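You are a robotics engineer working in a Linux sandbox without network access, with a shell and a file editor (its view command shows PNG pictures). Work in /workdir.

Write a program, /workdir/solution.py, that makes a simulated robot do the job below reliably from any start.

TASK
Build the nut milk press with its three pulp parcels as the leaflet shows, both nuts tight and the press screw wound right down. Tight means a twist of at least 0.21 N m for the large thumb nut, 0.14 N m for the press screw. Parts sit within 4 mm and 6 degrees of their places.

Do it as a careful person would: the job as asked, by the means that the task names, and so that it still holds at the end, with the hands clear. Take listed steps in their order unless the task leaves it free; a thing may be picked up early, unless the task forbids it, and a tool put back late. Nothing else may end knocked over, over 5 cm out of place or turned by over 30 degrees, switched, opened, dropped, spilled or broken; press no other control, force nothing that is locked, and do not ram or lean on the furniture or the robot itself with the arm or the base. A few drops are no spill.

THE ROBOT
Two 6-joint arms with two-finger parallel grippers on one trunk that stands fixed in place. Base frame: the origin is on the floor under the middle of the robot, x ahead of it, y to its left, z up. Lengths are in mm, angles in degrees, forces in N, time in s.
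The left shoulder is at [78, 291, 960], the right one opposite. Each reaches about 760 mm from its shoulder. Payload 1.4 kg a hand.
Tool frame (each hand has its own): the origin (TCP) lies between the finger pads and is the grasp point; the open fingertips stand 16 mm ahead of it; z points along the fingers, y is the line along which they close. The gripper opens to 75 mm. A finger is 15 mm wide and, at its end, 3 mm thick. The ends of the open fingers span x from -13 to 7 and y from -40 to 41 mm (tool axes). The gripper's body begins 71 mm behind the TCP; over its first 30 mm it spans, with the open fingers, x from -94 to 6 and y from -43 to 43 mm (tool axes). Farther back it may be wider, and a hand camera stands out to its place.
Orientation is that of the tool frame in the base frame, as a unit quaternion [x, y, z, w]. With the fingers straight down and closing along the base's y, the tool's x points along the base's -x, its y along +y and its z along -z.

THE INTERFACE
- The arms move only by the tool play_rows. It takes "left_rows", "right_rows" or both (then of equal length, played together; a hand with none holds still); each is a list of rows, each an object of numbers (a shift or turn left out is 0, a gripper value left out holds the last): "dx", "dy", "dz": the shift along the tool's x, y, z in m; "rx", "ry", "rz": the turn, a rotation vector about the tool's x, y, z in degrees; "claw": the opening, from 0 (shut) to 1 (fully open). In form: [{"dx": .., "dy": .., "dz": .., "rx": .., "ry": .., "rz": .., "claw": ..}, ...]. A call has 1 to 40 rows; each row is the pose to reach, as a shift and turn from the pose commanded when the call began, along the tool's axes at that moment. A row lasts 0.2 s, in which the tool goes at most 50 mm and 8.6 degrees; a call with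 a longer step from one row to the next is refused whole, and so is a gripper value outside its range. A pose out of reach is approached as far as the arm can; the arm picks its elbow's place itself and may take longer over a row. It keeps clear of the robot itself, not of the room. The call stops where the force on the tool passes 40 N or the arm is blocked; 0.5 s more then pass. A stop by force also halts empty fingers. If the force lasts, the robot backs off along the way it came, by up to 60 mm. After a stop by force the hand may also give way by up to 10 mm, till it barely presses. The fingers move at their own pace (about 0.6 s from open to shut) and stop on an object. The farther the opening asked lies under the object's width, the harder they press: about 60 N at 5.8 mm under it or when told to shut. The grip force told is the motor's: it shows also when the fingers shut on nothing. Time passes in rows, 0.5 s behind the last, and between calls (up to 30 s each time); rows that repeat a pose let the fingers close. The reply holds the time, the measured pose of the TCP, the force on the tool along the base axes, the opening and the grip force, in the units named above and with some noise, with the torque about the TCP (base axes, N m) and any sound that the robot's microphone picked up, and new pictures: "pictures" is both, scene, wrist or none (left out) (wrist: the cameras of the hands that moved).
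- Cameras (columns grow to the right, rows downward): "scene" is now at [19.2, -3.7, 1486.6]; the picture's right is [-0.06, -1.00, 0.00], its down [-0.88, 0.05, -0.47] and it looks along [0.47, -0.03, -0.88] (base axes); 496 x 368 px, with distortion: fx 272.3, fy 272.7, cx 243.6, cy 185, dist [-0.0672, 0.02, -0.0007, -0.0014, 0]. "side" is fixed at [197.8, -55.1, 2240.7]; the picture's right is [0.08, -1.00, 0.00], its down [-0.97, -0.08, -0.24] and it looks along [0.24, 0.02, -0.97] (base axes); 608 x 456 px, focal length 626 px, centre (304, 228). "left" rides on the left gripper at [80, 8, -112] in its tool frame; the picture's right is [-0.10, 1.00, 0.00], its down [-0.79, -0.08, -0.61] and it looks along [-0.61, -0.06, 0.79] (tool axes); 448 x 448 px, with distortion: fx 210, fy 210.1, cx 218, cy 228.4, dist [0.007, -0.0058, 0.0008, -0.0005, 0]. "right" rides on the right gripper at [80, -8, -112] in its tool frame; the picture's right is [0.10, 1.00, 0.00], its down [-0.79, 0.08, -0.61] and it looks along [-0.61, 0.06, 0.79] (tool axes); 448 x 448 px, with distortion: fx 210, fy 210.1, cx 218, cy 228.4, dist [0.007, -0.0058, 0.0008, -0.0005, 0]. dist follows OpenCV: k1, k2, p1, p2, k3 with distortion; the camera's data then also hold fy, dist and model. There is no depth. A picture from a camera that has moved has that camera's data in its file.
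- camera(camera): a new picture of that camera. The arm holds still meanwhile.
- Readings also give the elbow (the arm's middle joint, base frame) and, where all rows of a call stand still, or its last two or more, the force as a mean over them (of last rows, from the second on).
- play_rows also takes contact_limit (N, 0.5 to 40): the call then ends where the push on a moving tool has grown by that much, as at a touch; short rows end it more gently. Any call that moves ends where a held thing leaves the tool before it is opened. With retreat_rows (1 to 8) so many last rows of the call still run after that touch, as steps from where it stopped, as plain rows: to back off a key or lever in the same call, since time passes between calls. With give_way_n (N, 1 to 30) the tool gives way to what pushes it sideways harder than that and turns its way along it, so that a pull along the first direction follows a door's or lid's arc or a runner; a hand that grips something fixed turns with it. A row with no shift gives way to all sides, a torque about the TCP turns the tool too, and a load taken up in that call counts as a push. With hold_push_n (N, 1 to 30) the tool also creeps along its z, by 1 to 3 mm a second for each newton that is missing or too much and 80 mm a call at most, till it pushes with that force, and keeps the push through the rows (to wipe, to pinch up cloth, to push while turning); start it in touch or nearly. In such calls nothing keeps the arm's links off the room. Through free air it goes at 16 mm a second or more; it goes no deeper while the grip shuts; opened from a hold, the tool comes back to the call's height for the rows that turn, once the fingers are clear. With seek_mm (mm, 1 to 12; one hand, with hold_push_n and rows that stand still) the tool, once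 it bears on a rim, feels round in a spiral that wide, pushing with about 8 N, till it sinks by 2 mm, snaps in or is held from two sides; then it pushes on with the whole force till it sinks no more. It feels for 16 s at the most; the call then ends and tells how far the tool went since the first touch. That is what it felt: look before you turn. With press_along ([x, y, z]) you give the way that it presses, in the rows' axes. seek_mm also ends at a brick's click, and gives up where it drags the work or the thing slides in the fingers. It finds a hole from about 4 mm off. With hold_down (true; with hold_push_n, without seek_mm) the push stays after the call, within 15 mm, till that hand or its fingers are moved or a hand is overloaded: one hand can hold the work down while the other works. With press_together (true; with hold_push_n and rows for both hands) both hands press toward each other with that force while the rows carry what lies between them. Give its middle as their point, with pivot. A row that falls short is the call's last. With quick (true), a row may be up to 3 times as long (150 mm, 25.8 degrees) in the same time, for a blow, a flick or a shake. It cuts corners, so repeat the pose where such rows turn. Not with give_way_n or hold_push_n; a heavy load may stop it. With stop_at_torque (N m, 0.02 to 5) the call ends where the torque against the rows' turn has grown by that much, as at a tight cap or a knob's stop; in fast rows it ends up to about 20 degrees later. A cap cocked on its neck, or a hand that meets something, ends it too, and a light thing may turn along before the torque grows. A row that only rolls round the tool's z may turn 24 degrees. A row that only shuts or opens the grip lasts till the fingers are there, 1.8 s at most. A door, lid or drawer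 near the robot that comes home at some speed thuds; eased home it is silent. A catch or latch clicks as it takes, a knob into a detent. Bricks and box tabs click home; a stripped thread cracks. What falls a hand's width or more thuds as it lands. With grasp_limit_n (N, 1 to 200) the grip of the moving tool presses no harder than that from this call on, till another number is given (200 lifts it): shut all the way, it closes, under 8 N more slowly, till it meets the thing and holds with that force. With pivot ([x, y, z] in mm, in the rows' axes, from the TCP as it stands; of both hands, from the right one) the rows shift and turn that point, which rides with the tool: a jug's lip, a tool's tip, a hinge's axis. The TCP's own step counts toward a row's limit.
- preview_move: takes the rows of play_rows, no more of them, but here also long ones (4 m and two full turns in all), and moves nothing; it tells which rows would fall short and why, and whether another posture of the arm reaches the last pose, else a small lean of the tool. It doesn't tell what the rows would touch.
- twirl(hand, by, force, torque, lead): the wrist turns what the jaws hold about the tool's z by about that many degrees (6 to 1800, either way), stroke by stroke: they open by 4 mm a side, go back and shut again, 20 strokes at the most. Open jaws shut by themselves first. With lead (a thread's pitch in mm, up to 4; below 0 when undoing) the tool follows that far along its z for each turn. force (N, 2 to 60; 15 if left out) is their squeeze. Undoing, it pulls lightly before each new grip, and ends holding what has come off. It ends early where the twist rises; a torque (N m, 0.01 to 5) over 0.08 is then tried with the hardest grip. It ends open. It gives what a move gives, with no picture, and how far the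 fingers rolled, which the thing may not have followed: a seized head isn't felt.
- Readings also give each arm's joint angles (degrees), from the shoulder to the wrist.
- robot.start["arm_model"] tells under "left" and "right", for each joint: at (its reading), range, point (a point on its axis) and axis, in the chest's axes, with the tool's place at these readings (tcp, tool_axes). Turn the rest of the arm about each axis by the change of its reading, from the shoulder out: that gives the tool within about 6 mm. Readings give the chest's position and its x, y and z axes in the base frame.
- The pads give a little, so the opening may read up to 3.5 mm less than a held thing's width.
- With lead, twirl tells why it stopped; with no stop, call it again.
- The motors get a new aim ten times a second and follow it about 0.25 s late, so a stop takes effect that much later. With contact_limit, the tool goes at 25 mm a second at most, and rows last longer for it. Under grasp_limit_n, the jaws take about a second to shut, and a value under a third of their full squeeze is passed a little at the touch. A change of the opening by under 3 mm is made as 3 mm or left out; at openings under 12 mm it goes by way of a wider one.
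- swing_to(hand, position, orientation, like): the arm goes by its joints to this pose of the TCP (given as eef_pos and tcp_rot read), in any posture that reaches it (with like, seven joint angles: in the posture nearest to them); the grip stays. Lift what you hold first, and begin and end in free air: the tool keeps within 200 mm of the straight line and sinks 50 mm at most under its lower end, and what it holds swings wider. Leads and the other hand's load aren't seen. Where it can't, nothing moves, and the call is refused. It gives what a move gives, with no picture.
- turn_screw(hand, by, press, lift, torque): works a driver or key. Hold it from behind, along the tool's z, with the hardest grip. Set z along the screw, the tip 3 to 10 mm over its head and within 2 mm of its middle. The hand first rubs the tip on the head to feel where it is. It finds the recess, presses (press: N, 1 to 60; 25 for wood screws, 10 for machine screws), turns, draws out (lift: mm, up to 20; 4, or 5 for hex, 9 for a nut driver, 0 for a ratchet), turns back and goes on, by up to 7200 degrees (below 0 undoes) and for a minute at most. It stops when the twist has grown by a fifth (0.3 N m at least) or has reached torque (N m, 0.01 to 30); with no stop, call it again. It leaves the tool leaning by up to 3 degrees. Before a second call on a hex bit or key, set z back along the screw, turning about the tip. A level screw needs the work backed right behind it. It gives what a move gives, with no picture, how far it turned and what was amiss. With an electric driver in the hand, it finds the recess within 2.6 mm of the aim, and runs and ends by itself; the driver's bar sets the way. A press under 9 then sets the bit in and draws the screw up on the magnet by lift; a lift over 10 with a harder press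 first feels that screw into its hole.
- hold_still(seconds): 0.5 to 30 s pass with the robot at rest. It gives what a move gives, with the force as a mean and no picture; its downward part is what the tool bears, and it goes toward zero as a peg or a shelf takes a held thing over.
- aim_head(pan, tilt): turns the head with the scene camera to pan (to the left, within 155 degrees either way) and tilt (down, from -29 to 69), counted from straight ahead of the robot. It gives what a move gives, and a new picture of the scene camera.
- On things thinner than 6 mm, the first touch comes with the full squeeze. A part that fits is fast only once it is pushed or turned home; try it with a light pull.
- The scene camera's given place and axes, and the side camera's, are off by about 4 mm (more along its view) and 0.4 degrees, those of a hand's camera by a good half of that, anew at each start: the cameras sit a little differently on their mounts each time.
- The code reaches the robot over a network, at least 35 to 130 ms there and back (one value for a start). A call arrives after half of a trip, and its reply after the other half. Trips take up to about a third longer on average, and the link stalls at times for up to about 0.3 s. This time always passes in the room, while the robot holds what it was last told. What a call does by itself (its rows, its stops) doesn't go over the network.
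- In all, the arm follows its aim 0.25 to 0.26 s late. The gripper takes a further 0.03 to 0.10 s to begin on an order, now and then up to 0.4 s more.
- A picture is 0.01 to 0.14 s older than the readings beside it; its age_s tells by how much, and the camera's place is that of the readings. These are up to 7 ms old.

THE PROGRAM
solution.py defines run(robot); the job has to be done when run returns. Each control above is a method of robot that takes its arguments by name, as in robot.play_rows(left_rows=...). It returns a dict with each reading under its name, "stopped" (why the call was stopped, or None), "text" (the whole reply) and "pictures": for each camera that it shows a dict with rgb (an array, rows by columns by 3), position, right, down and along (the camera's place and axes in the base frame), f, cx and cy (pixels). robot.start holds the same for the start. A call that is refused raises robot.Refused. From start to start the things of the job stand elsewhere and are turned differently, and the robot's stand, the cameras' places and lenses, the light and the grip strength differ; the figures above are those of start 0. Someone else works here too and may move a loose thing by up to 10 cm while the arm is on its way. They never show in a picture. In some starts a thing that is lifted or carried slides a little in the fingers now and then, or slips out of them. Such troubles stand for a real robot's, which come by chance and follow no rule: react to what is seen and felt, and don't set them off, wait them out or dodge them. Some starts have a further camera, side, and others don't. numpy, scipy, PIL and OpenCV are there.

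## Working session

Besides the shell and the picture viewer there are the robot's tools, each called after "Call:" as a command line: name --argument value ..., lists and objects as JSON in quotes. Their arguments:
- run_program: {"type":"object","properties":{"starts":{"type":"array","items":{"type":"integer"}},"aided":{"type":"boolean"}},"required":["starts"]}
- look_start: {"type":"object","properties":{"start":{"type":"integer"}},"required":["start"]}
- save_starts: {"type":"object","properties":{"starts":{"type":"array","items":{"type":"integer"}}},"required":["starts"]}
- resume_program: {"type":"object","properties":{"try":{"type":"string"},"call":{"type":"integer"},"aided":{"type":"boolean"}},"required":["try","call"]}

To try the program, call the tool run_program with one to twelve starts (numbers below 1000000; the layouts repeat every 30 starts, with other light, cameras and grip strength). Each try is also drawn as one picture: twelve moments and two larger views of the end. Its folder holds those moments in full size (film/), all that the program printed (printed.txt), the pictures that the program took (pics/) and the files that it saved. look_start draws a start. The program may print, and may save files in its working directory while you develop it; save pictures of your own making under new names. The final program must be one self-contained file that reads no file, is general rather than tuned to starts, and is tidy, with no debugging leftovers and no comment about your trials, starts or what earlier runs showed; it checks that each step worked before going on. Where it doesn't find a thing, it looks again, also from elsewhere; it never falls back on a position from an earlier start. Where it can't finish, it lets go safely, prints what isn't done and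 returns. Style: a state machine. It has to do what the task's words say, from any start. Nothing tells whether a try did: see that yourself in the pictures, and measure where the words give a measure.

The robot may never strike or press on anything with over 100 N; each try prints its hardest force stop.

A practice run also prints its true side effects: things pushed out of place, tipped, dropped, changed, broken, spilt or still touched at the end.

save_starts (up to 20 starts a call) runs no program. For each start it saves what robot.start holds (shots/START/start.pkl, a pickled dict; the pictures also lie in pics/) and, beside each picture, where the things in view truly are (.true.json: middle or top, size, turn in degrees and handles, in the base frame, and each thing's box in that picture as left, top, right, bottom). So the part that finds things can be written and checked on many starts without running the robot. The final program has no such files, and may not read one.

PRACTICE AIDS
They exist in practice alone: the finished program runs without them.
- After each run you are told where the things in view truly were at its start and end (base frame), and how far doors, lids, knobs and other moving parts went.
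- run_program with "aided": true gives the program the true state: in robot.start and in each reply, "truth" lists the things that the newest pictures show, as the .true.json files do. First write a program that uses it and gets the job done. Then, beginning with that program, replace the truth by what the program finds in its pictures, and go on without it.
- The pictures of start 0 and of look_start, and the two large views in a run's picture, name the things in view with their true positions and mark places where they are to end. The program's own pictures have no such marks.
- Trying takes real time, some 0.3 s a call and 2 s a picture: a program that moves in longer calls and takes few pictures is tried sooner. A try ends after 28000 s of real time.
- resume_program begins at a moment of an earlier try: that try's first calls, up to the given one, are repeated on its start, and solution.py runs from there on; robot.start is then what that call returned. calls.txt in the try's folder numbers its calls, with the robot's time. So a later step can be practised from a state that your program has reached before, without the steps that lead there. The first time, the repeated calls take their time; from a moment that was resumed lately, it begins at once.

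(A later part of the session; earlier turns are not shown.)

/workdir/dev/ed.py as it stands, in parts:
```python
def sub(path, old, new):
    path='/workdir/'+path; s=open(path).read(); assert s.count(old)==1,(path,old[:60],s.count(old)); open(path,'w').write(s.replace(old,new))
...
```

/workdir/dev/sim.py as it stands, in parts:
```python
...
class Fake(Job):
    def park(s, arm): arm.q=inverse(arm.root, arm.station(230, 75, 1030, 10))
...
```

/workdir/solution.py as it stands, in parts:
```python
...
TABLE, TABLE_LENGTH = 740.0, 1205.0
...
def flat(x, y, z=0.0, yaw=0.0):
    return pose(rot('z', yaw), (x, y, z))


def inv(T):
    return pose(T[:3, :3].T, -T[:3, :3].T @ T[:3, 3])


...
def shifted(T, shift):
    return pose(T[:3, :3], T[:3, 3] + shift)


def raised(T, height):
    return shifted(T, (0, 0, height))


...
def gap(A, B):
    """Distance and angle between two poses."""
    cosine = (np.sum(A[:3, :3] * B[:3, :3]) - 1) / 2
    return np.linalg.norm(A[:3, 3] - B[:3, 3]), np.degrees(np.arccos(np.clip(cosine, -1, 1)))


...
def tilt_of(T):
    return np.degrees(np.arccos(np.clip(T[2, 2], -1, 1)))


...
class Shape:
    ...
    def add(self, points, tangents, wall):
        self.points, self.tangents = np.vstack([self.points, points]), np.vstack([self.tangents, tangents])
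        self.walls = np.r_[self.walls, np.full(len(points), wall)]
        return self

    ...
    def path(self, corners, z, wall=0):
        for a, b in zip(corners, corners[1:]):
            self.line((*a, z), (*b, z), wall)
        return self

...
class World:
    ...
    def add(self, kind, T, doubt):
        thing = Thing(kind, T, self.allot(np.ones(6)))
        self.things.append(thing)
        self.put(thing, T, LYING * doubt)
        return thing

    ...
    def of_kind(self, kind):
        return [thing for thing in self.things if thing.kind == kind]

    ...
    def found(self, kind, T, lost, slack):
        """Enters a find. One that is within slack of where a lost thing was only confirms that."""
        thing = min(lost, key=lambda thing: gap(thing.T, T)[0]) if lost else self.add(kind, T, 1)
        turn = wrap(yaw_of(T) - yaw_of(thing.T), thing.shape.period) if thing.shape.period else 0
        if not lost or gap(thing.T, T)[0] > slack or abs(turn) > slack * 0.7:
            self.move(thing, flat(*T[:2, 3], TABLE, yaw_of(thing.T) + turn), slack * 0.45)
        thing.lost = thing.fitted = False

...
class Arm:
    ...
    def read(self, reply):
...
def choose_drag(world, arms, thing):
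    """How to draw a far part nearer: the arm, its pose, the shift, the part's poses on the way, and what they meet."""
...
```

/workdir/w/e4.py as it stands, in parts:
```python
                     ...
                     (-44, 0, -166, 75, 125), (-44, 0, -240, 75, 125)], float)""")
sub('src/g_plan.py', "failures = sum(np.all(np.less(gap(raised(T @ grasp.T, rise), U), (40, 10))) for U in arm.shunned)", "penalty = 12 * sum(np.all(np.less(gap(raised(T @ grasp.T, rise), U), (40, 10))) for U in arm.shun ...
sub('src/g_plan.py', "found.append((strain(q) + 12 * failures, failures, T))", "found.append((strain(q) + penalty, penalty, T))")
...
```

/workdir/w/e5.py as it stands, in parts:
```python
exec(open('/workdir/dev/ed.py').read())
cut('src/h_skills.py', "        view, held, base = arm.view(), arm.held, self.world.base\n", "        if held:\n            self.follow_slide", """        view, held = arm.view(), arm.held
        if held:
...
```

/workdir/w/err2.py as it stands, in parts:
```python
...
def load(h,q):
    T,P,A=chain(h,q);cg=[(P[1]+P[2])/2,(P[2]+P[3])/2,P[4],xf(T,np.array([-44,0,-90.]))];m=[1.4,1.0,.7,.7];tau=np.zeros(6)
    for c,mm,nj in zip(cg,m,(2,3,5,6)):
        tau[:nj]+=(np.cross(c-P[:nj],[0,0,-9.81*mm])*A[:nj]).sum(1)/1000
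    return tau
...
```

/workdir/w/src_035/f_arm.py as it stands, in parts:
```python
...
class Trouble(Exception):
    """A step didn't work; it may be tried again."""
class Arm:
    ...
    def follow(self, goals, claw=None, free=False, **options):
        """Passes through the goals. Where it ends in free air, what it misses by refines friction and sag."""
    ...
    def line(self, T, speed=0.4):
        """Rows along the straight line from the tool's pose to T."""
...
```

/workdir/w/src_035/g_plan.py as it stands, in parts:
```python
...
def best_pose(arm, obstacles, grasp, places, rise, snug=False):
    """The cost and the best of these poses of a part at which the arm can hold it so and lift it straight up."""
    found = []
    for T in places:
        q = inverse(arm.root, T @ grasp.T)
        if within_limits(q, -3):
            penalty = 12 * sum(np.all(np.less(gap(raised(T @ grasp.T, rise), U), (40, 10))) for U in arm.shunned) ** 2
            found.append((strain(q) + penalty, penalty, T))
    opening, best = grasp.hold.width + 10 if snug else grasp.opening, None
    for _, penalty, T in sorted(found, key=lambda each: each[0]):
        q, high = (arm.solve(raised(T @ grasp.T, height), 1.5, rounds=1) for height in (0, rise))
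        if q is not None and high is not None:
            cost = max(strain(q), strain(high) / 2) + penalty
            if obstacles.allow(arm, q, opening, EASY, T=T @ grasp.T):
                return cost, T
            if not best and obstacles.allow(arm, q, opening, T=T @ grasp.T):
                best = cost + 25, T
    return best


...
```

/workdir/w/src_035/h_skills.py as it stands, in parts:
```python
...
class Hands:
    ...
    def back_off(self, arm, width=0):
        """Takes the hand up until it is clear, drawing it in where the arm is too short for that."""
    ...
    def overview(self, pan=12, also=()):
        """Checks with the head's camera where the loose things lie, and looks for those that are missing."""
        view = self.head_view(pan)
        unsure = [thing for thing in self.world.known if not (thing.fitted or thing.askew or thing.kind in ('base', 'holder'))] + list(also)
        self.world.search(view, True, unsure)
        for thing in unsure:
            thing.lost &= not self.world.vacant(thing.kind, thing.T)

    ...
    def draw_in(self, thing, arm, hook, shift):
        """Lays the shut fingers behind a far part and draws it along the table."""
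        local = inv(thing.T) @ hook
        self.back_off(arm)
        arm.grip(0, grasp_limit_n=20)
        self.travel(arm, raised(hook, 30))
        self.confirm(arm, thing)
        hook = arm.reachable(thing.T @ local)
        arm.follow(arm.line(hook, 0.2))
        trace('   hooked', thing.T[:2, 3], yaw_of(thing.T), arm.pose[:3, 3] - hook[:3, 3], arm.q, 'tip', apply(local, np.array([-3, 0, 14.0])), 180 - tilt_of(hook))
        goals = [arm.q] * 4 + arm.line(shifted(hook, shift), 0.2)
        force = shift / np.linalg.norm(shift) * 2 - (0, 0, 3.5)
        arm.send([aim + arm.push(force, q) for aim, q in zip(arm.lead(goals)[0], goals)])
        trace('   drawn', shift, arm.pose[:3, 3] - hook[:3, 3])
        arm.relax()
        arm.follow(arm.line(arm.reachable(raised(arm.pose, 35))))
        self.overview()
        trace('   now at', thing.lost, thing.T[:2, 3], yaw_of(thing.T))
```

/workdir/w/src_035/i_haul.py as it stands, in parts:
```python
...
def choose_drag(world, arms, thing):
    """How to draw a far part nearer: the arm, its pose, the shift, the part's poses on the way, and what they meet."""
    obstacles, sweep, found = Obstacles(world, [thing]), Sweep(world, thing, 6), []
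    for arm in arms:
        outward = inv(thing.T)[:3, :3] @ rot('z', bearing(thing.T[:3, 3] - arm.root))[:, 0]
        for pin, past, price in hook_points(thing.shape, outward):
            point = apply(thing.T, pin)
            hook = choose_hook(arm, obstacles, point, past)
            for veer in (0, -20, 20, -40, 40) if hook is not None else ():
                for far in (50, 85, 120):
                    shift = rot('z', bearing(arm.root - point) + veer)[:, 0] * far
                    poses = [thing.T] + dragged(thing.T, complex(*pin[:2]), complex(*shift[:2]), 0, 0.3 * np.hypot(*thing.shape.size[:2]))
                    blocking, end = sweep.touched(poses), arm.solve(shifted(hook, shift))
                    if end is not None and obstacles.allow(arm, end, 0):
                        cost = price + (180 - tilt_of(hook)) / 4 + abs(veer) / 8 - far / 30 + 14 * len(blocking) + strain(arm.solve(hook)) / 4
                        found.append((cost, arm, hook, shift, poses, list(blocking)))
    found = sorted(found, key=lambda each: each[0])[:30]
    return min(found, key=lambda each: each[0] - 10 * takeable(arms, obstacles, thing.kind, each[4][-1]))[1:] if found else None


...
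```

View /workdir/runs/035_start180/film.png

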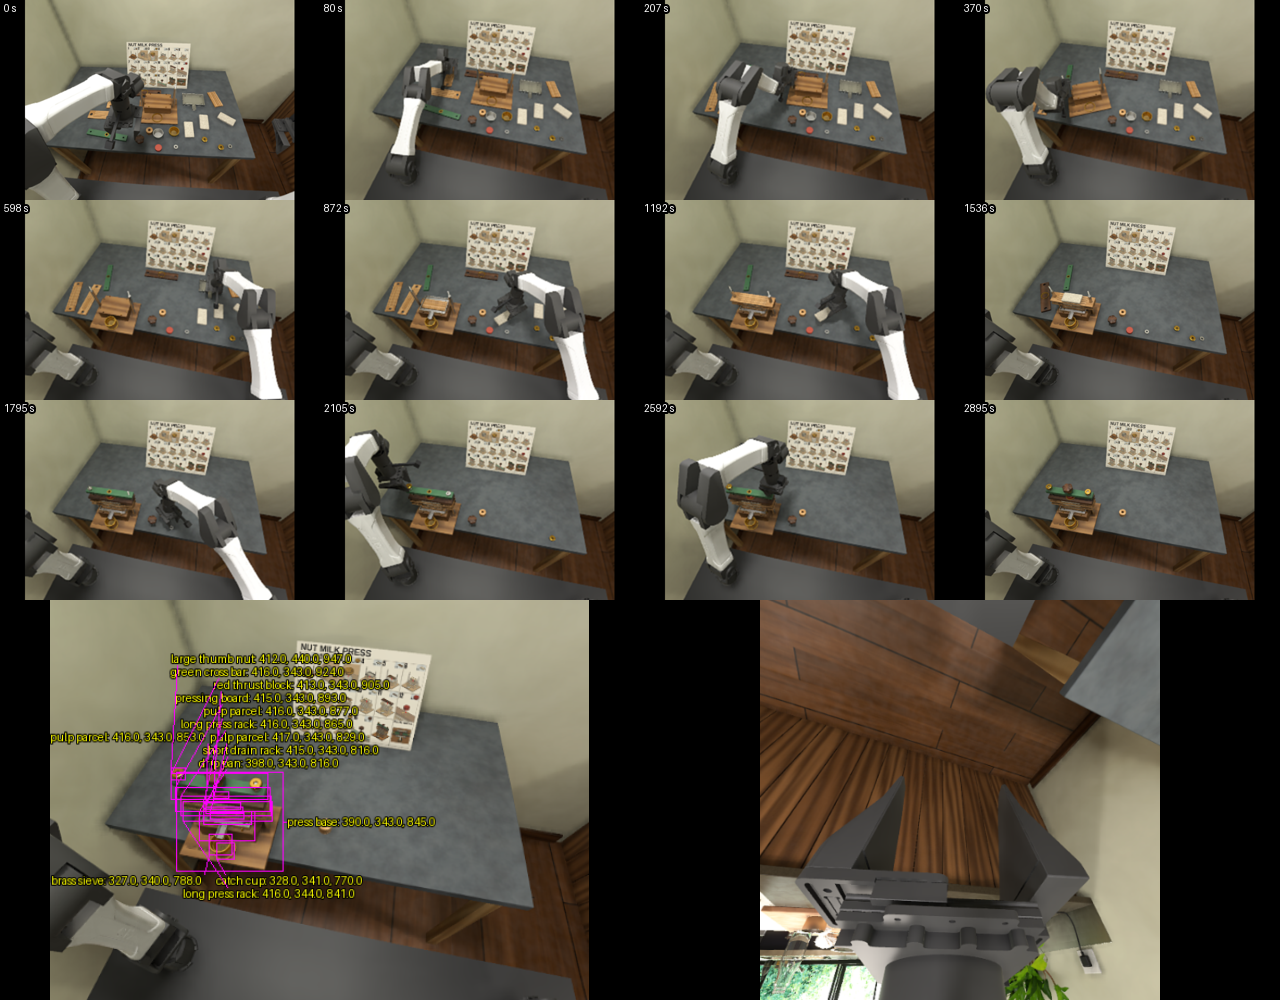

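```bash
cd /workdir; for r in 177 180; do awk '{print $4,$5,$6,$7}' runs/035_start$r/calls.txt | sort | uniq -c; done; grep -h "blocked" runs/03[2345]_*/printed.txt | cut -c1-150 | sed 's/<[0-9]*>//' | sort | uniq -c; grep -l "blocked" runs/03[2345]_*/printed.txt; cat src/f_arm.py
```

```text
     43 aim_head   
    203 camera   
    937 play_rows   
    144 swing_to   
     13 aim_head   
    288 camera   
   1401 play_rows   
    124 swing_to   
      2 Trouble: the left arm was stopped: stopped in row 10 (left hand): the arm was blocked; the commanded pose is now the measured one
      1 Trouble: the left arm was stopped: stopped in row 8 (left hand): the arm was blocked (forearm on something outside); the commanded pose is now the mea
runs/035_start177/printed.txt
runs/035_start180/printed.txt


# ------------------------------------------------------------------ moving an arm

class Trouble(Exception):
    """A step didn't work; it may be tried again."""


class Arm:
    """Drives one arm by its joints, making up for their friction and for the errors of their readings."""
    # Errors: the arm's foot, the joints' zeros, their give under load, the tool, and what is left at the present pose.
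    PRIOR = np.array([9, 9, 3, 0.5, 0.6, 0.7, 1, 1, 1, 2.8, 2.8, 2.8, 0.01, 0.1, 0.12, 0.3, 0.3, 0.3,
                      1.2, 1.2, 2, 0.4, 0.4, 0.4, 0.8, 0.8, 0.8, 0.25, 0.25, 0.25])
    PULSE_GAIN = np.array([1.0, 1.2, 1.3, 0.7, 0.7, 0.6])
    # Points of the hand, and how far each keeps from the robot's stand and from the column of the arm's first joint.
    HAND = np.array([(80, 0, -112, 44, 90), (0, 45, 0, 38, 90), (0, -45, 0, 38, 90), (-20, 45, -50, 52, 105),
                     (-20, -45, -50, 52, 105), (-94, 47, -10, 30, 60), (-94, -47, -10, 30, 60),
                     (-44, 0, -166, 75, 125), (-44, 0, -240, 75, 125)], float)
    STAND = np.array([90.0, 122, -125])

    def __init__(self, robot, world, name):
        self.robot, self.world, self.name = robot, world, name
        self.side = 1 if name == 'left' else -1
        self.root = np.array([60.0, 300.0 * self.side, 960.0])
        self.mount, self.calibrated = camera_mount(self.side), False
        self.errors, self.slots = np.zeros(len(self.PRIOR)), world.allot(self.PRIOR)
        self.errors[15:17] = 0.67
        self.both = [self]
        self.friction, self.sag = FRICTION.copy(), SAG.copy()
        self.threshold = np.tile(1.5 * FRICTION, (2, 1))
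        self.held, self.grasp, self.q = None, None, np.zeros(6)
        self.adrift = False            # it was stopped, so the motors' aim is only roughly known
        self.shunned = []              # tool poses at which something went wrong
        self.read(robot.start)
        self.aim, self.last_seen_from = self.q.copy(), self.q.copy()

    def station(self, reach, heading, height, tilt=0.0, roll=0.0):
        """A tool pose given from the arm's foot; heading and roll count outward."""
        heading *= self.side
        return tool(np.r_[self.root[:2] + reach * rot('z', heading)[:2, 0], height], heading, tilt, roll * self.side)

    def read(self, reply):
        r = reply[self.name + '_joint angles']
        q = np.array([-self.side * r[0], r[1], r[3], r[4], self.side * (r[5] - 90), -self.side * r[6]])
        J = np.radians(jacobian(self.root, q)[:3] * 1000)
        miss = reply[self.name + '_eef_pos'] - forward(self.root, q)[:3, 3]
        q += J.T @ np.linalg.solve(J @ J.T + 4 * np.eye(3), miss)
        self.q = np.clip(self.q, q - PLAY, q + PLAY)
        self.opening, self.squeeze = reply[self.name + '_opening'], reply[self.name + '_gripper_force']
        self.reply = reply

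    # -- the true pose

    def true_pose(self, q, errors=None):
        e = self.errors if errors is None else errors
        T, points, axes = chain(self.root, q)
        centres = np.array([(points[1] + points[2]) / 2, (points[2] + points[3]) / 2, points[4], apply(T, np.array([-44, 0, -90.0]))])
        weights = np.array([0.0137, 0.0098, 0.0069, 0.0069]) * (np.arange(6)[:, None] < (2, 3, 5, 6))
        levers = weights @ centres - weights.sum(1)[:, None] * points
        load = levers[:, 0] * axes[:, 1] - levers[:, 1] * axes[:, 0]
        bent = forward(np.zeros(3), q + e[6:12] + e[12:18] * load)
        return shifted(twist(e[:6]) @ bent @ twist(e[18:24] + e[24:]), self.root)

    def camera_derivatives(self, q):
        back = inv(self.true_pose(q) @ self.mount)
        return np.array([untwist(back @ self.true_pose(q, self.errors + 0.01 * unit) @ self.mount) * 100
                         for unit in np.eye(len(self.errors))]).T

    def age_errors(self, q):
        """What the error model left over at the last picture holds the less, the farther the arm has gone since."""
        keep = 0.9 * np.exp(-np.linalg.norm(q - self.last_seen_from) / 40)
        self.last_seen_from = q
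        local, cov = slice(self.slots.stop - 6, self.slots.stop), self.world.cov
        self.errors[-6:] *= keep
        cov[local] *= keep
        cov[:, local] *= keep
        cov[local, local] += np.diag(self.PRIOR[-6:] ** 2 * (1 - keep ** 2))

    def doubt(self):
        """Allows for a tool that is farther off than the error model can explain."""
        local = slice(self.slots.stop - 6, self.slots.stop)
        self.world.cov[local, local] += np.diag(self.PRIOR[-6:] ** 2 * 12)

    @property
    def pose(self):
        return self.true_pose(self.q)

    def solve(self, T, margin=0.0, rounds=2):
        """The readings at which the tool truly is at T; None if it can't get there."""
        q = inverse(self.root, T)
        for share in (0.02, 0.05):
            if q is None:
                q = inverse(self.root, shifted(T, share * (self.root - T[:3, 3])))
        if not within_limits(q, -18):
            return None
        for _ in range(rounds):
            q = inverse(self.root, T @ inv(self.true_pose(q)) @ forward(self.root, q))
            if q is None:
                return None
        return q if within_limits(q, margin) and self.spares_body(T) else None

    def spares_body(self, T):
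        points = (apply(T, self.HAND[:, :3]) - self.root) * (1, self.side, 1)
        stand, column = np.maximum(points - self.STAND, 0), np.c_[points[:, :2], np.maximum(points[:, 2] - 40, 0)]
        return (np.linalg.norm([stand, column], axis=2).T > self.HAND[:, 3:]).all()

    def reachable(self, T):
        """The pose T; if that lies just beyond the arm's reach, it is leant outward and drawn in a little."""
        outward, across = rot('z', bearing(T[:3, 3] - self.root))[:, :2].T
        poses = (pose(twist(np.r_[0, 0, 0, -across * min(slack, 4)])[:3, :3] @ T[:3, :3], T[:3, 3] - outward * max(slack - 4, 0))
                 for slack in (0, 1, 2, 3, 4, 8, 12, 16, 20))
        return next((U for U in poses if self.solve(U) is not None), T)

    # -- rows

    def rows(self, aims, claw=None):
        back = inv(forward(self.root, self.aim))
        rows = []
        for aim in aims:
            step = untwist(back @ forward(self.root, aim)) * (0.001, 0.001, 0.001, 1, 1, 1)
            rows.append(dict(zip(('dx', 'dy', 'dz', 'rx', 'ry', 'rz'), step.tolist())))
            if claw is not None:
                rows[-1]['claw'] = float(np.clip(claw / 75, 0, 1))
        return rows

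    def send(self, aims, claw=None, **options):
        """Gives the motors these aims, one for each row."""
        steps, last = [], self.aim
        for aim in np.clip(aims, JOINT_LOW - (1.5, 1.5, 8, 1.5, 1.5, 1.5), JOINT_HIGH + 1.1):
            distance, angle = gap(forward(self.root, last), forward(self.root, aim))
            n = int(max(distance / 46, angle / 8)) + 1
            steps += [last + (aim - last) * (i + 1) / n for i in range(n)]
            last = aim
        for i in range(0, len(steps), 40):
            part = steps[i:i + 40]
            self.heed(self.robot.play_rows(**{self.name + '_rows': self.rows(part, claw)}, **options), part[-1])

    def jump(self, q):
        """Goes to q in free air by an absolute command, after which the motors' aim is known."""
        T = forward(self.root, q)
        self.heed(self.robot.swing_to(hand=self.name, position=T[:3, 3].tolist(), orientation=quaternion(T[:3, :3]).tolist(),
                                      like=list(self.reply[self.name + '_joint angles'])), q.copy())
        self.adrift = False

    def heed(self, reply, aim):
        """Takes in the reply to a move. A stop puts the aims of both arms where they stand."""
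        self.read(reply)
        self.aim = aim
        if reply['stopped'] or any('out of reach' in key for key in reply):
            for arm in self.both:
                arm.read(reply)
                arm.aim, arm.adrift = arm.q.copy(), True
            if not reply['stopped']:
                self.jump(self.q)
            raise Trouble(f'the {self.name} arm was stopped: {reply["stopped"] or "out of reach"}')

    def push(self, force, q=None):
        """How much further the aims must lie for the tool to exert this force (N, room axes)."""
        return jacobian(self.root, self.q if q is None else q)[:3].T @ force / STIFFNESS

    def balance(self, q):
        """The aims that hold the arm and its load at q without leaning on the friction."""
        return q + self.sag + (self.push((0, 0, PARTS[self.held.kind].weight), q) if self.held else 0)

    def lead(self, goals):
        """Aims that make the joints pass through the goals in spite of their friction, and each joint's last way."""
        at, aim, way, aims = self.q, self.aim, np.zeros(6), []
        for goal in goals:
            moves = np.abs(goal - at) > STILL + PLAY
            way = np.where(moves, np.sign(goal - at), way)
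            aim = np.where(moves, self.balance(goal) + way * self.friction, aim)
            at = np.where(moves, goal, at)
            aims.append(aim)
        return aims, way

    def follow(self, goals, claw=None, free=False, **options):
        """Passes through the goals. Where it ends in free air, what it misses by refines friction and sag."""
        aims, way = self.lead(goals)
        travelled = np.abs(goals[-1] - goals[max(0, len(goals) - 6)]) > 1
        self.send(aims + aims[-1:], claw, **options)
        if free:
            miss = np.clip(goals[-1] - self.q, -0.8, 0.8) * travelled
            self.sag += 0.12 * miss
            self.friction = np.clip(self.friction + 0.12 * miss * way, 0.5 * FRICTION, 1.7 * FRICTION)

    def relax(self, claw=None, rows=1, **options):
        """Puts every aim in the middle of its joint's friction, so that nothing creeps or presses."""
        self.send([self.balance(self.q)] * rows, claw, **options)

    def grip(self, opening, **options):
        """Moves the fingers alone and waits for them."""
        self.send([self.aim], opening, **options)
        for _ in range(4):
            before = self.opening
            self.send([self.aim])
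            if abs(self.opening - before) < 0.5:
                break

    def pulse(self, change):
        """Moves joints by less than they slip when pulled steadily."""
        before, middle, way = self.q, self.balance(self.q), (change > 0).astype(int)
        moves = np.abs(change) > STILL
        size = moves * np.sign(change) * (self.threshold[way, range(6)] + np.abs(change) / self.PULSE_GAIN)
        self.send([middle + size, middle + moves * change])
        missing = np.clip((change - (self.q - before)) * np.sign(change), -0.5, 0.3) / self.PULSE_GAIN
        self.threshold[way, range(6)] += 0.6 * moves * missing
        self.threshold = np.clip(self.threshold, FRICTION, 2.5 * FRICTION)

    def trim(self, T, tolerance):
        """Works the tool into the pose T by pulses, sparing the three large joints, which tend to overshoot."""
        goal, J = self.solve(T), jacobian(self.root, self.q) * np.repeat([np.radians(1000), 1.2], 3)[:, None]
        for _ in range(4):
            if goal is None or gap(self.pose, T)[0] < tolerance:
                break
            miss, choices = J @ (goal - self.q), []
            for swing, lift, bend in np.ndindex(2, 2, 2):
                change = np.linalg.lstsq(J * (swing, lift, bend, 1, 1, 1), miss, rcond=None)[0]
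                choices.append((np.linalg.norm(J @ change - miss) + 0.5 * swing + 0.7 * (lift + bend + lift * bend), change))
            self.pulse(min(choices, key=lambda choice: choice[0])[1])
        trace('     trim', gap(self.pose, T)[0])

    def pace(self, corners, speed=1.0):
        """Rows along straight stretches of joint space, easing out at the end."""
        dense = [corners[0]]
        for a, b in zip(corners, corners[1:]):
            n = int(np.abs(b - a).max() / 4) + 1
            dense += [a + (b - a) * (i + 1) / n for i in range(n)]
        poses = [forward(self.root, q) for q in dense]
        times = np.cumsum([0] + [max(np.max(np.divide(gap(A, B), (40, 7))), 1e-6) / speed for A, B in zip(poses, poses[1:])])
        n = int(times[-1]) + 2
        share = np.r_[0.4, np.ones(n - 2), 0.5, 0.15]
        moments = np.cumsum(share) / share.sum() * times[-1]
        return list(np.array([np.interp(moments, times, column) for column in np.array(dense).T]).T)

    def line(self, T, speed=0.4):
        """Rows along the straight line from the tool's pose to T."""
        start = self.pose
        n = int(np.max(np.divide(gap(start, T), (10, 3)))) + 1
        corners = [self.solve(between(start, T, (i + 1) / n)) for i in range(n)]
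        if any(q is None for q in corners):
            raise Trouble(f'the {self.name} arm does not reach along a line')
        return self.pace([self.q] + corners, speed)

    # -- looking

    def view(self):
        """A new picture of the hand's camera."""
        view = View(self.robot.camera(camera=self.name)['pictures'][self.name])
        view.q, view.opening = self.q, self.opening
        return view

    def take_in(self, view):
        pieces = [piece - (0, 0, 1) for piece in finger_pieces(view.opening)] + [box_corners(box) + (0, 0, 4) for box in PALM]
        view.blank([apply(inv(self.mount), piece) for piece in pieces], 2)
        self.world.observe(view, self, view.q)
        return view

    def look(self):
        return self.take_in(self.view())

    def find_mount(self, views):
        """Finds the camera's place on the hand from the open fingers, which are the same in all these views."""
        view = views[0]
        shared = view.smooth
        view.smooth = np.median([each.smooth for each in views], axis=0).astype(np.float32)
        prior, shift = np.diag([2.0, 2.0, 4, 0.15, 0.15, 0.15]) ** 2, np.zeros(6)
        for spread in (None, 2, 1.5, 1.2, 1, 0.8, 0.8):
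            view.T = camera_mount(self.side) @ twist(shift)
            edges = Edges(view, finger_outline(view.opening), np.eye(4), masked=False)
            uv, moves, _ = edges.linearise(inv(view.T))
            if spread is None:
                shift = best_shift(view, uv, edges.normals, moves, prior)
            else:
                offsets, trust = edges.match(uv, spread)
                shift = np.linalg.solve(np.linalg.inv(prior) + moves.T @ (moves * trust[:, None]),
                                        moves.T @ (trust * (offsets + moves @ shift)))
        self.mount, self.calibrated, view.smooth = camera_mount(self.side) @ twist(shift), True, shared
```

View /workdir/runs/035_start177/film.png

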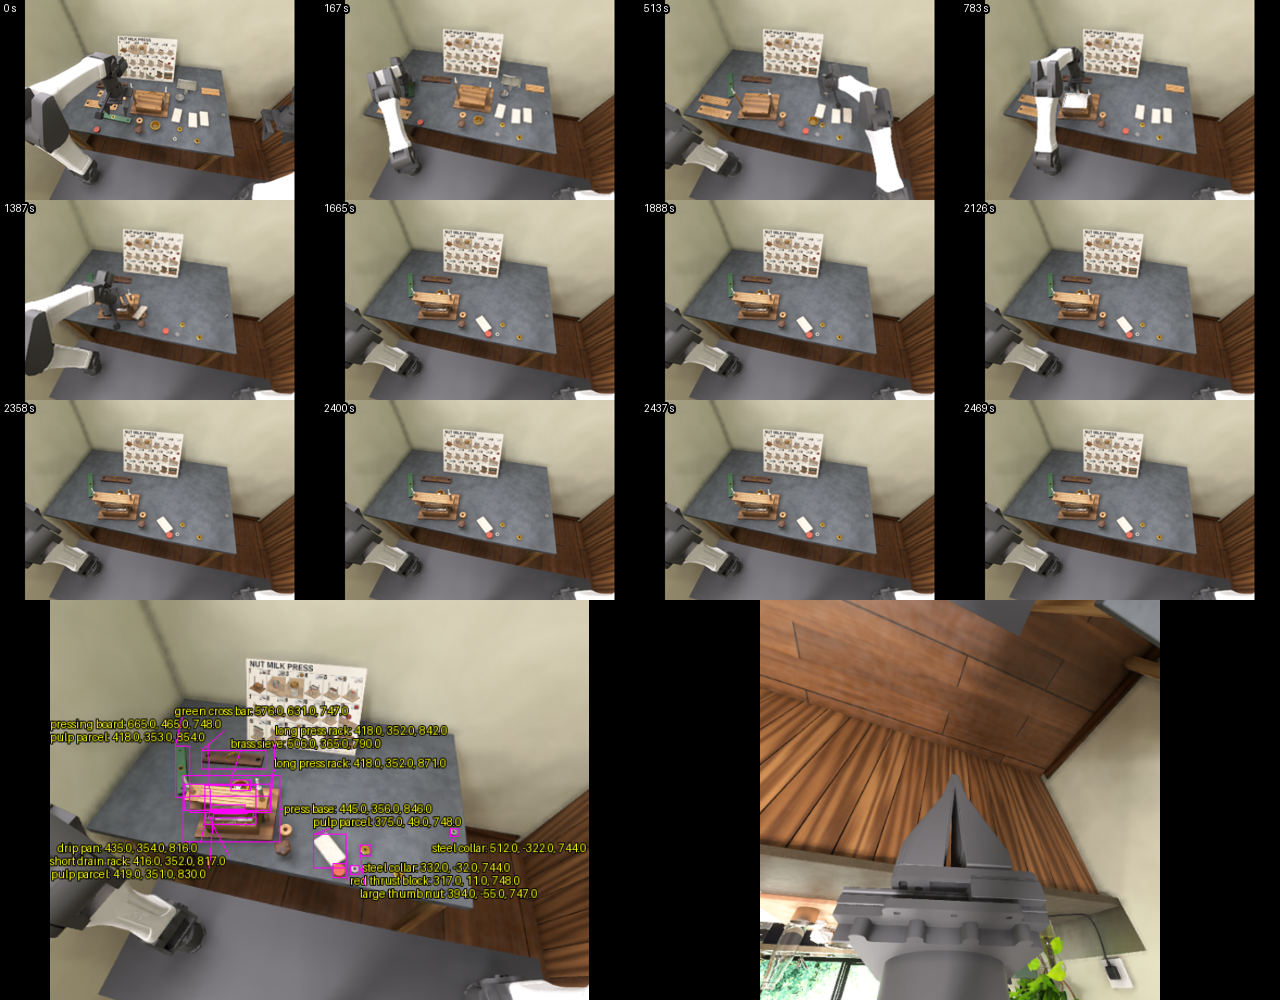

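```bash
cd /workdir; export OMP_NUM_THREADS=1 OPENBLAS_NUM_THREADS=1; cat > /tmp/e.py <<'EOF'
import sys; sys.path.insert(0,'dev')
from ed import sub
sub('src/f_arm.py', '''    def reachable(self, T):
''', '''    def dislike(self, T):
        """A cost for a tool pose near those at which something went wrong."""
        return 12 * sum(np.all(np.less(gap(T, U), (40, 10))) for U in self.shunned) ** 2

    def reachable(self, T):
''')
sub('src/g_plan.py', '''            penalty = 12 * sum(np.all(np.less(gap(raised(T @ grasp.T, rise), U), (40, 10))) for U in arm.shunned) ** 2
''', '''            penalty = arm.dislike(raised(T @ grasp.T, rise))
''')
sub('src/i_haul.py', '''                        found.append((cost, arm, hook, shift, poses, list(blocking)))
''', '''                        found.append((cost + arm.dislike(raised(hook, 30)), arm, hook, shift, poses, list(blocking)))
''')
sub('src/h_skills.py', '''        arm.follow(arm.line(arm.reachable(raised(arm.pose, 35))))
        self.overview()
''', '''        arm.follow(arm.line(arm.reachable(raised(arm.pose, 35))))
        if thing.fallen:
            thing.T = shifted(thing.T, shift / 2)
            raise Trouble(f'the {thing.kind} lay askew and has to be found anew')
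        self.overview()
''')
sub('src/h_skills.py', '''        local = inv(thing.T) @ hook
        self.back_off(arm)
''', '''        local, thing.fallen = inv(thing.T) @ hook, thing.askew
        self.back_off(arm)
''')
EOF
python /tmp/e.py; python dev/final.py; python dev/lint.py solution.py; diff w/solution_035.py solution.py; nproc; cat dev/sims.sh; sed -n 1,80p dev/sim.py
```

```text
unknown step tolist 1088
unused: []
1069a1070,1073
>     def dislike(self, T):
>         """A cost for a tool pose near those at which something went wrong."""
>         return 12 * sum(np.all(np.less(gap(T, U), (40, 10))) for U in self.shunned) ** 2
> 
1391c1395
<             penalty = 12 * sum(np.all(np.less(gap(raised(T @ grasp.T, rise), U), (40, 10))) for U in arm.shunned) ** 2
---
>             penalty = arm.dislike(raised(T @ grasp.T, rise))
1884c1888
<         local = inv(thing.T) @ hook
---
>         local, thing.fallen = inv(thing.T) @ hook, thing.askew
1895a1900,1902
>         if thing.fallen:
>             thing.T = shifted(thing.T, shift / 2)
>             raise Trouble(f'the {thing.kind} lay askew and has to be found anew')
2126c2133
<                         found.append((cost, arm, hook, shift, poses, list(blocking)))
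---
>                         found.append((cost + arm.dislike(raised(hook, 30)), arm, hook, shift, poses, list(blocking)))
1
cd /workdir; export OMP_NUM_THREADS=1 OPENBLAS_NUM_THREADS=1
(python dev/sim.py $1 > w/sim1.txt 2>&1 & python dev/sim.py $2 > w/sim2.txt 2>&1; wait); grep -h -E "RESULT|TROUBLE|Error" w/sim[12].txt
"""Logistics without physics: python dev/sim.py START..."""
exec(open('/workdir/dev/load.py').read())
import os
class Fake(Job):
    def park(s, arm): arm.q=inverse(arm.root, arm.station(230, 75, 1030, 10))
    def travel(s, arm, T, opening=None):
        goal=arm.solve(T)
        if goal is None: raise Trouble('out of reach')
        s.park(s.right if arm is s.left else s.left); route(arm, Obstacles(s.world), goal, opening or arm.opening); arm.q=goal; arm.opening=opening or arm.opening
    def pick(s, arm, thing, grasp, start):
        thing.T=start; s.travel(arm, raised(start @ grasp.T, HOVER), grasp.opening); thing.T=inv(grasp.T); thing.arm=arm; arm.held=thing; arm.grasp=grasp; arm.opening=grasp.hold.width; s.count+=1
    def put(s, arm, target):
        t=arm.held; s.travel(arm, raised(target @ inv(t.T), HOVER)); t.T=target; t.arm=arm.held=None
    def pull(s, steps, tolerated):
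        print('    grip', list(t.kind for t in tolerated), choose_post_grip(s.world, s.left, steps[0][0], first_leg(steps))); s.park(s.left); s.count+=1
        if len(s.shots)==1:
            for _,T in steps: s.shots[0]=draw(s.world,T,s.shots[0])
        s.world.base.T=first_leg(steps)[-1]; s.shots.append(draw(s.world))
    def draw_in(s, thing, arm, hook, shift):
        _,_,_,poses,_=choose_drag(s.world, s.arms, thing); print('    DRAG', thing.kind, arm.name, 180-tilt_of(hook), shift); thing.T=poses[-1]; s.count+=1
    def fit(s):
        arm=s.left; t=arm.held; T=s.seat(); s.travel(arm, arm.reachable(raised(T@inv(t.T), s.step.rise))); arm.q=arm.solve(arm.reachable(raised(T@inv(t.T), min(HOVER,s.step.rise))))
        t.T=s.world.base.T@s.step.seat; t.arm=arm.held=None; t.fitted=True; s.done+=1; s.moves=0
        return s.fetch if s.done<17 and s.count<60 and s.done<int(os.environ.get('UPTO',17)) else None
    def run(s,state):
        while state and s.count<60:
            try: state=state()
            except Trouble as e: print('TROUBLE',e); pickle.dump([(t.kind,t.place,t.fitted) for t in s.world.things],open(f'/workdir/w/fail_{st}.pkl','wb')); traceback.print_exc(limit=-3,file=sys.stdout); break
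def draw(W,T=None,old=None,k=.28):
    im=np.full((int(800*k),int(1400*k),3),255,np.uint8); f=lambda p:np.int32(np.c_[(900-p[:,1])*k,(950-p[:,0])*k])
    if T is not None: return cv2.polylines(old,[f(W.base.shape.footprint(T))],True,(0,200,255))
    p=f(Chart.GRID[W.table.ravel()]); ok=(p>=0).all(1)&(p<im.shape[1::-1]).all(1); im[p[ok,1],p[ok,0]]=225
    for y in (300,-300): cv2.circle(im,tuple(f(np.array([[60,y]]))[0]),int(476*k),(150,150,255))
    for t in W.known:
        if not t.arm: cv2.polylines(im,[f(t.shape.footprint(t.T))],True,dict(screw=(255,0,0),holder=(0,160,0),base=(0,0,255)).get(t.kind,(0,0,0)))
    return im
if __name__=='__main__':
    ims=[]
    for st in map(int,sys.argv[1:]):
        class R: start=pickle.load(open(f'/workdir/shots/{st%30}/start.pkl','rb')); Refused=KeyError
        J=Fake(R); things,J.world.table,J.world.leaflet,J.world.near_edge,J.world.wall=pickle.load(open(f'/workdir/w/world_{st}.pkl','rb')); J.count=0
        for kind,T in things: J.world.add(kind,T,1)
        for kind,T in truth(st):
            if J.world.missing(kind) and J.world.vacant(kind,T): J.world.add(kind,T,1)
        if J.world.missing('holder'): J.world.add('holder',J.world.of_kind('screw')[0].T,1)
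        for a in J.arms: J.park(a)
        J.shots=[draw(J.world)]; t0=time.time(); print('=====',st,[k for k in LOOKS if J.world.missing(k)]); J.run(J.place_base); print('RESULT',st,'done',J.done,'actions',J.count,'time',round(time.time()-t0))
        for im in (J.shots[0],J.shots[min(1,len(J.shots)-1)],draw(J.world)): cv2.putText(im,str(st),(5,20),0,.6,(0,0,0)); ims.append(im)
    grid(ims,3,f'/workdir/w/sim{sys.argv[1]}.png')
```

```bash
cd /workdir; export OMP_NUM_THREADS=1 OPENBLAS_NUM_THREADS=1; cat > /tmp/t.py <<'EOF'
import sys; sys.argv=['x']; __name__='t'
exec(open('/workdir/dev/sim.py').read())
st=147
class R: start=pickle.load(open(f'/workdir/shots/{st%30}/start.pkl','rb')); Refused=KeyError
J=Fake(R); things,J.world.table,J.world.leaflet,J.world.near_edge,J.world.wall=pickle.load(open(f'/workdir/w/world_{st}.pkl','rb')); J.count=0
for kind,T in things: J.world.add(kind,T,1)
for a in J.arms: J.park(a)
t=J.world.of_kind('parcel')[0]; t.T=flat(650,-20,TABLE,30)
for i in range(4):
    d=choose_drag(J.world,J.arms,t); print(d and (d[0].name,d[1][:3,3].round(),round(tilt_of(d[1])),d[2].round()))
    d[0].shunned.append(raised(d[1],30))
EOF
time python /tmp/t.py; time bash dev/sims.sh "147" "135"; cp solution.py w/solution_036.py; cp -r src w/src_036
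```

```text
('right', array([634., -63., 766.]), 150, array([-46., -19.,   0.]))
('right', array([673., -40., 766.]), 142, array([-46., -20.,   0.]))
('left', array([632., -56., 766.]), 138, array([-50.,  -7.,   0.]))
('right', array([634., -63., 766.]), 150, array([-46., -19.,   0.]))
RESULT 147 done 17 actions 35 time 37
RESULT 135 done 17 actions 38 time 42
real	0m11.746s
user	0m11.532s
sys	0m0.084s

real	0m41.935s
user	1m16.598s
sys	0m0.717s
```

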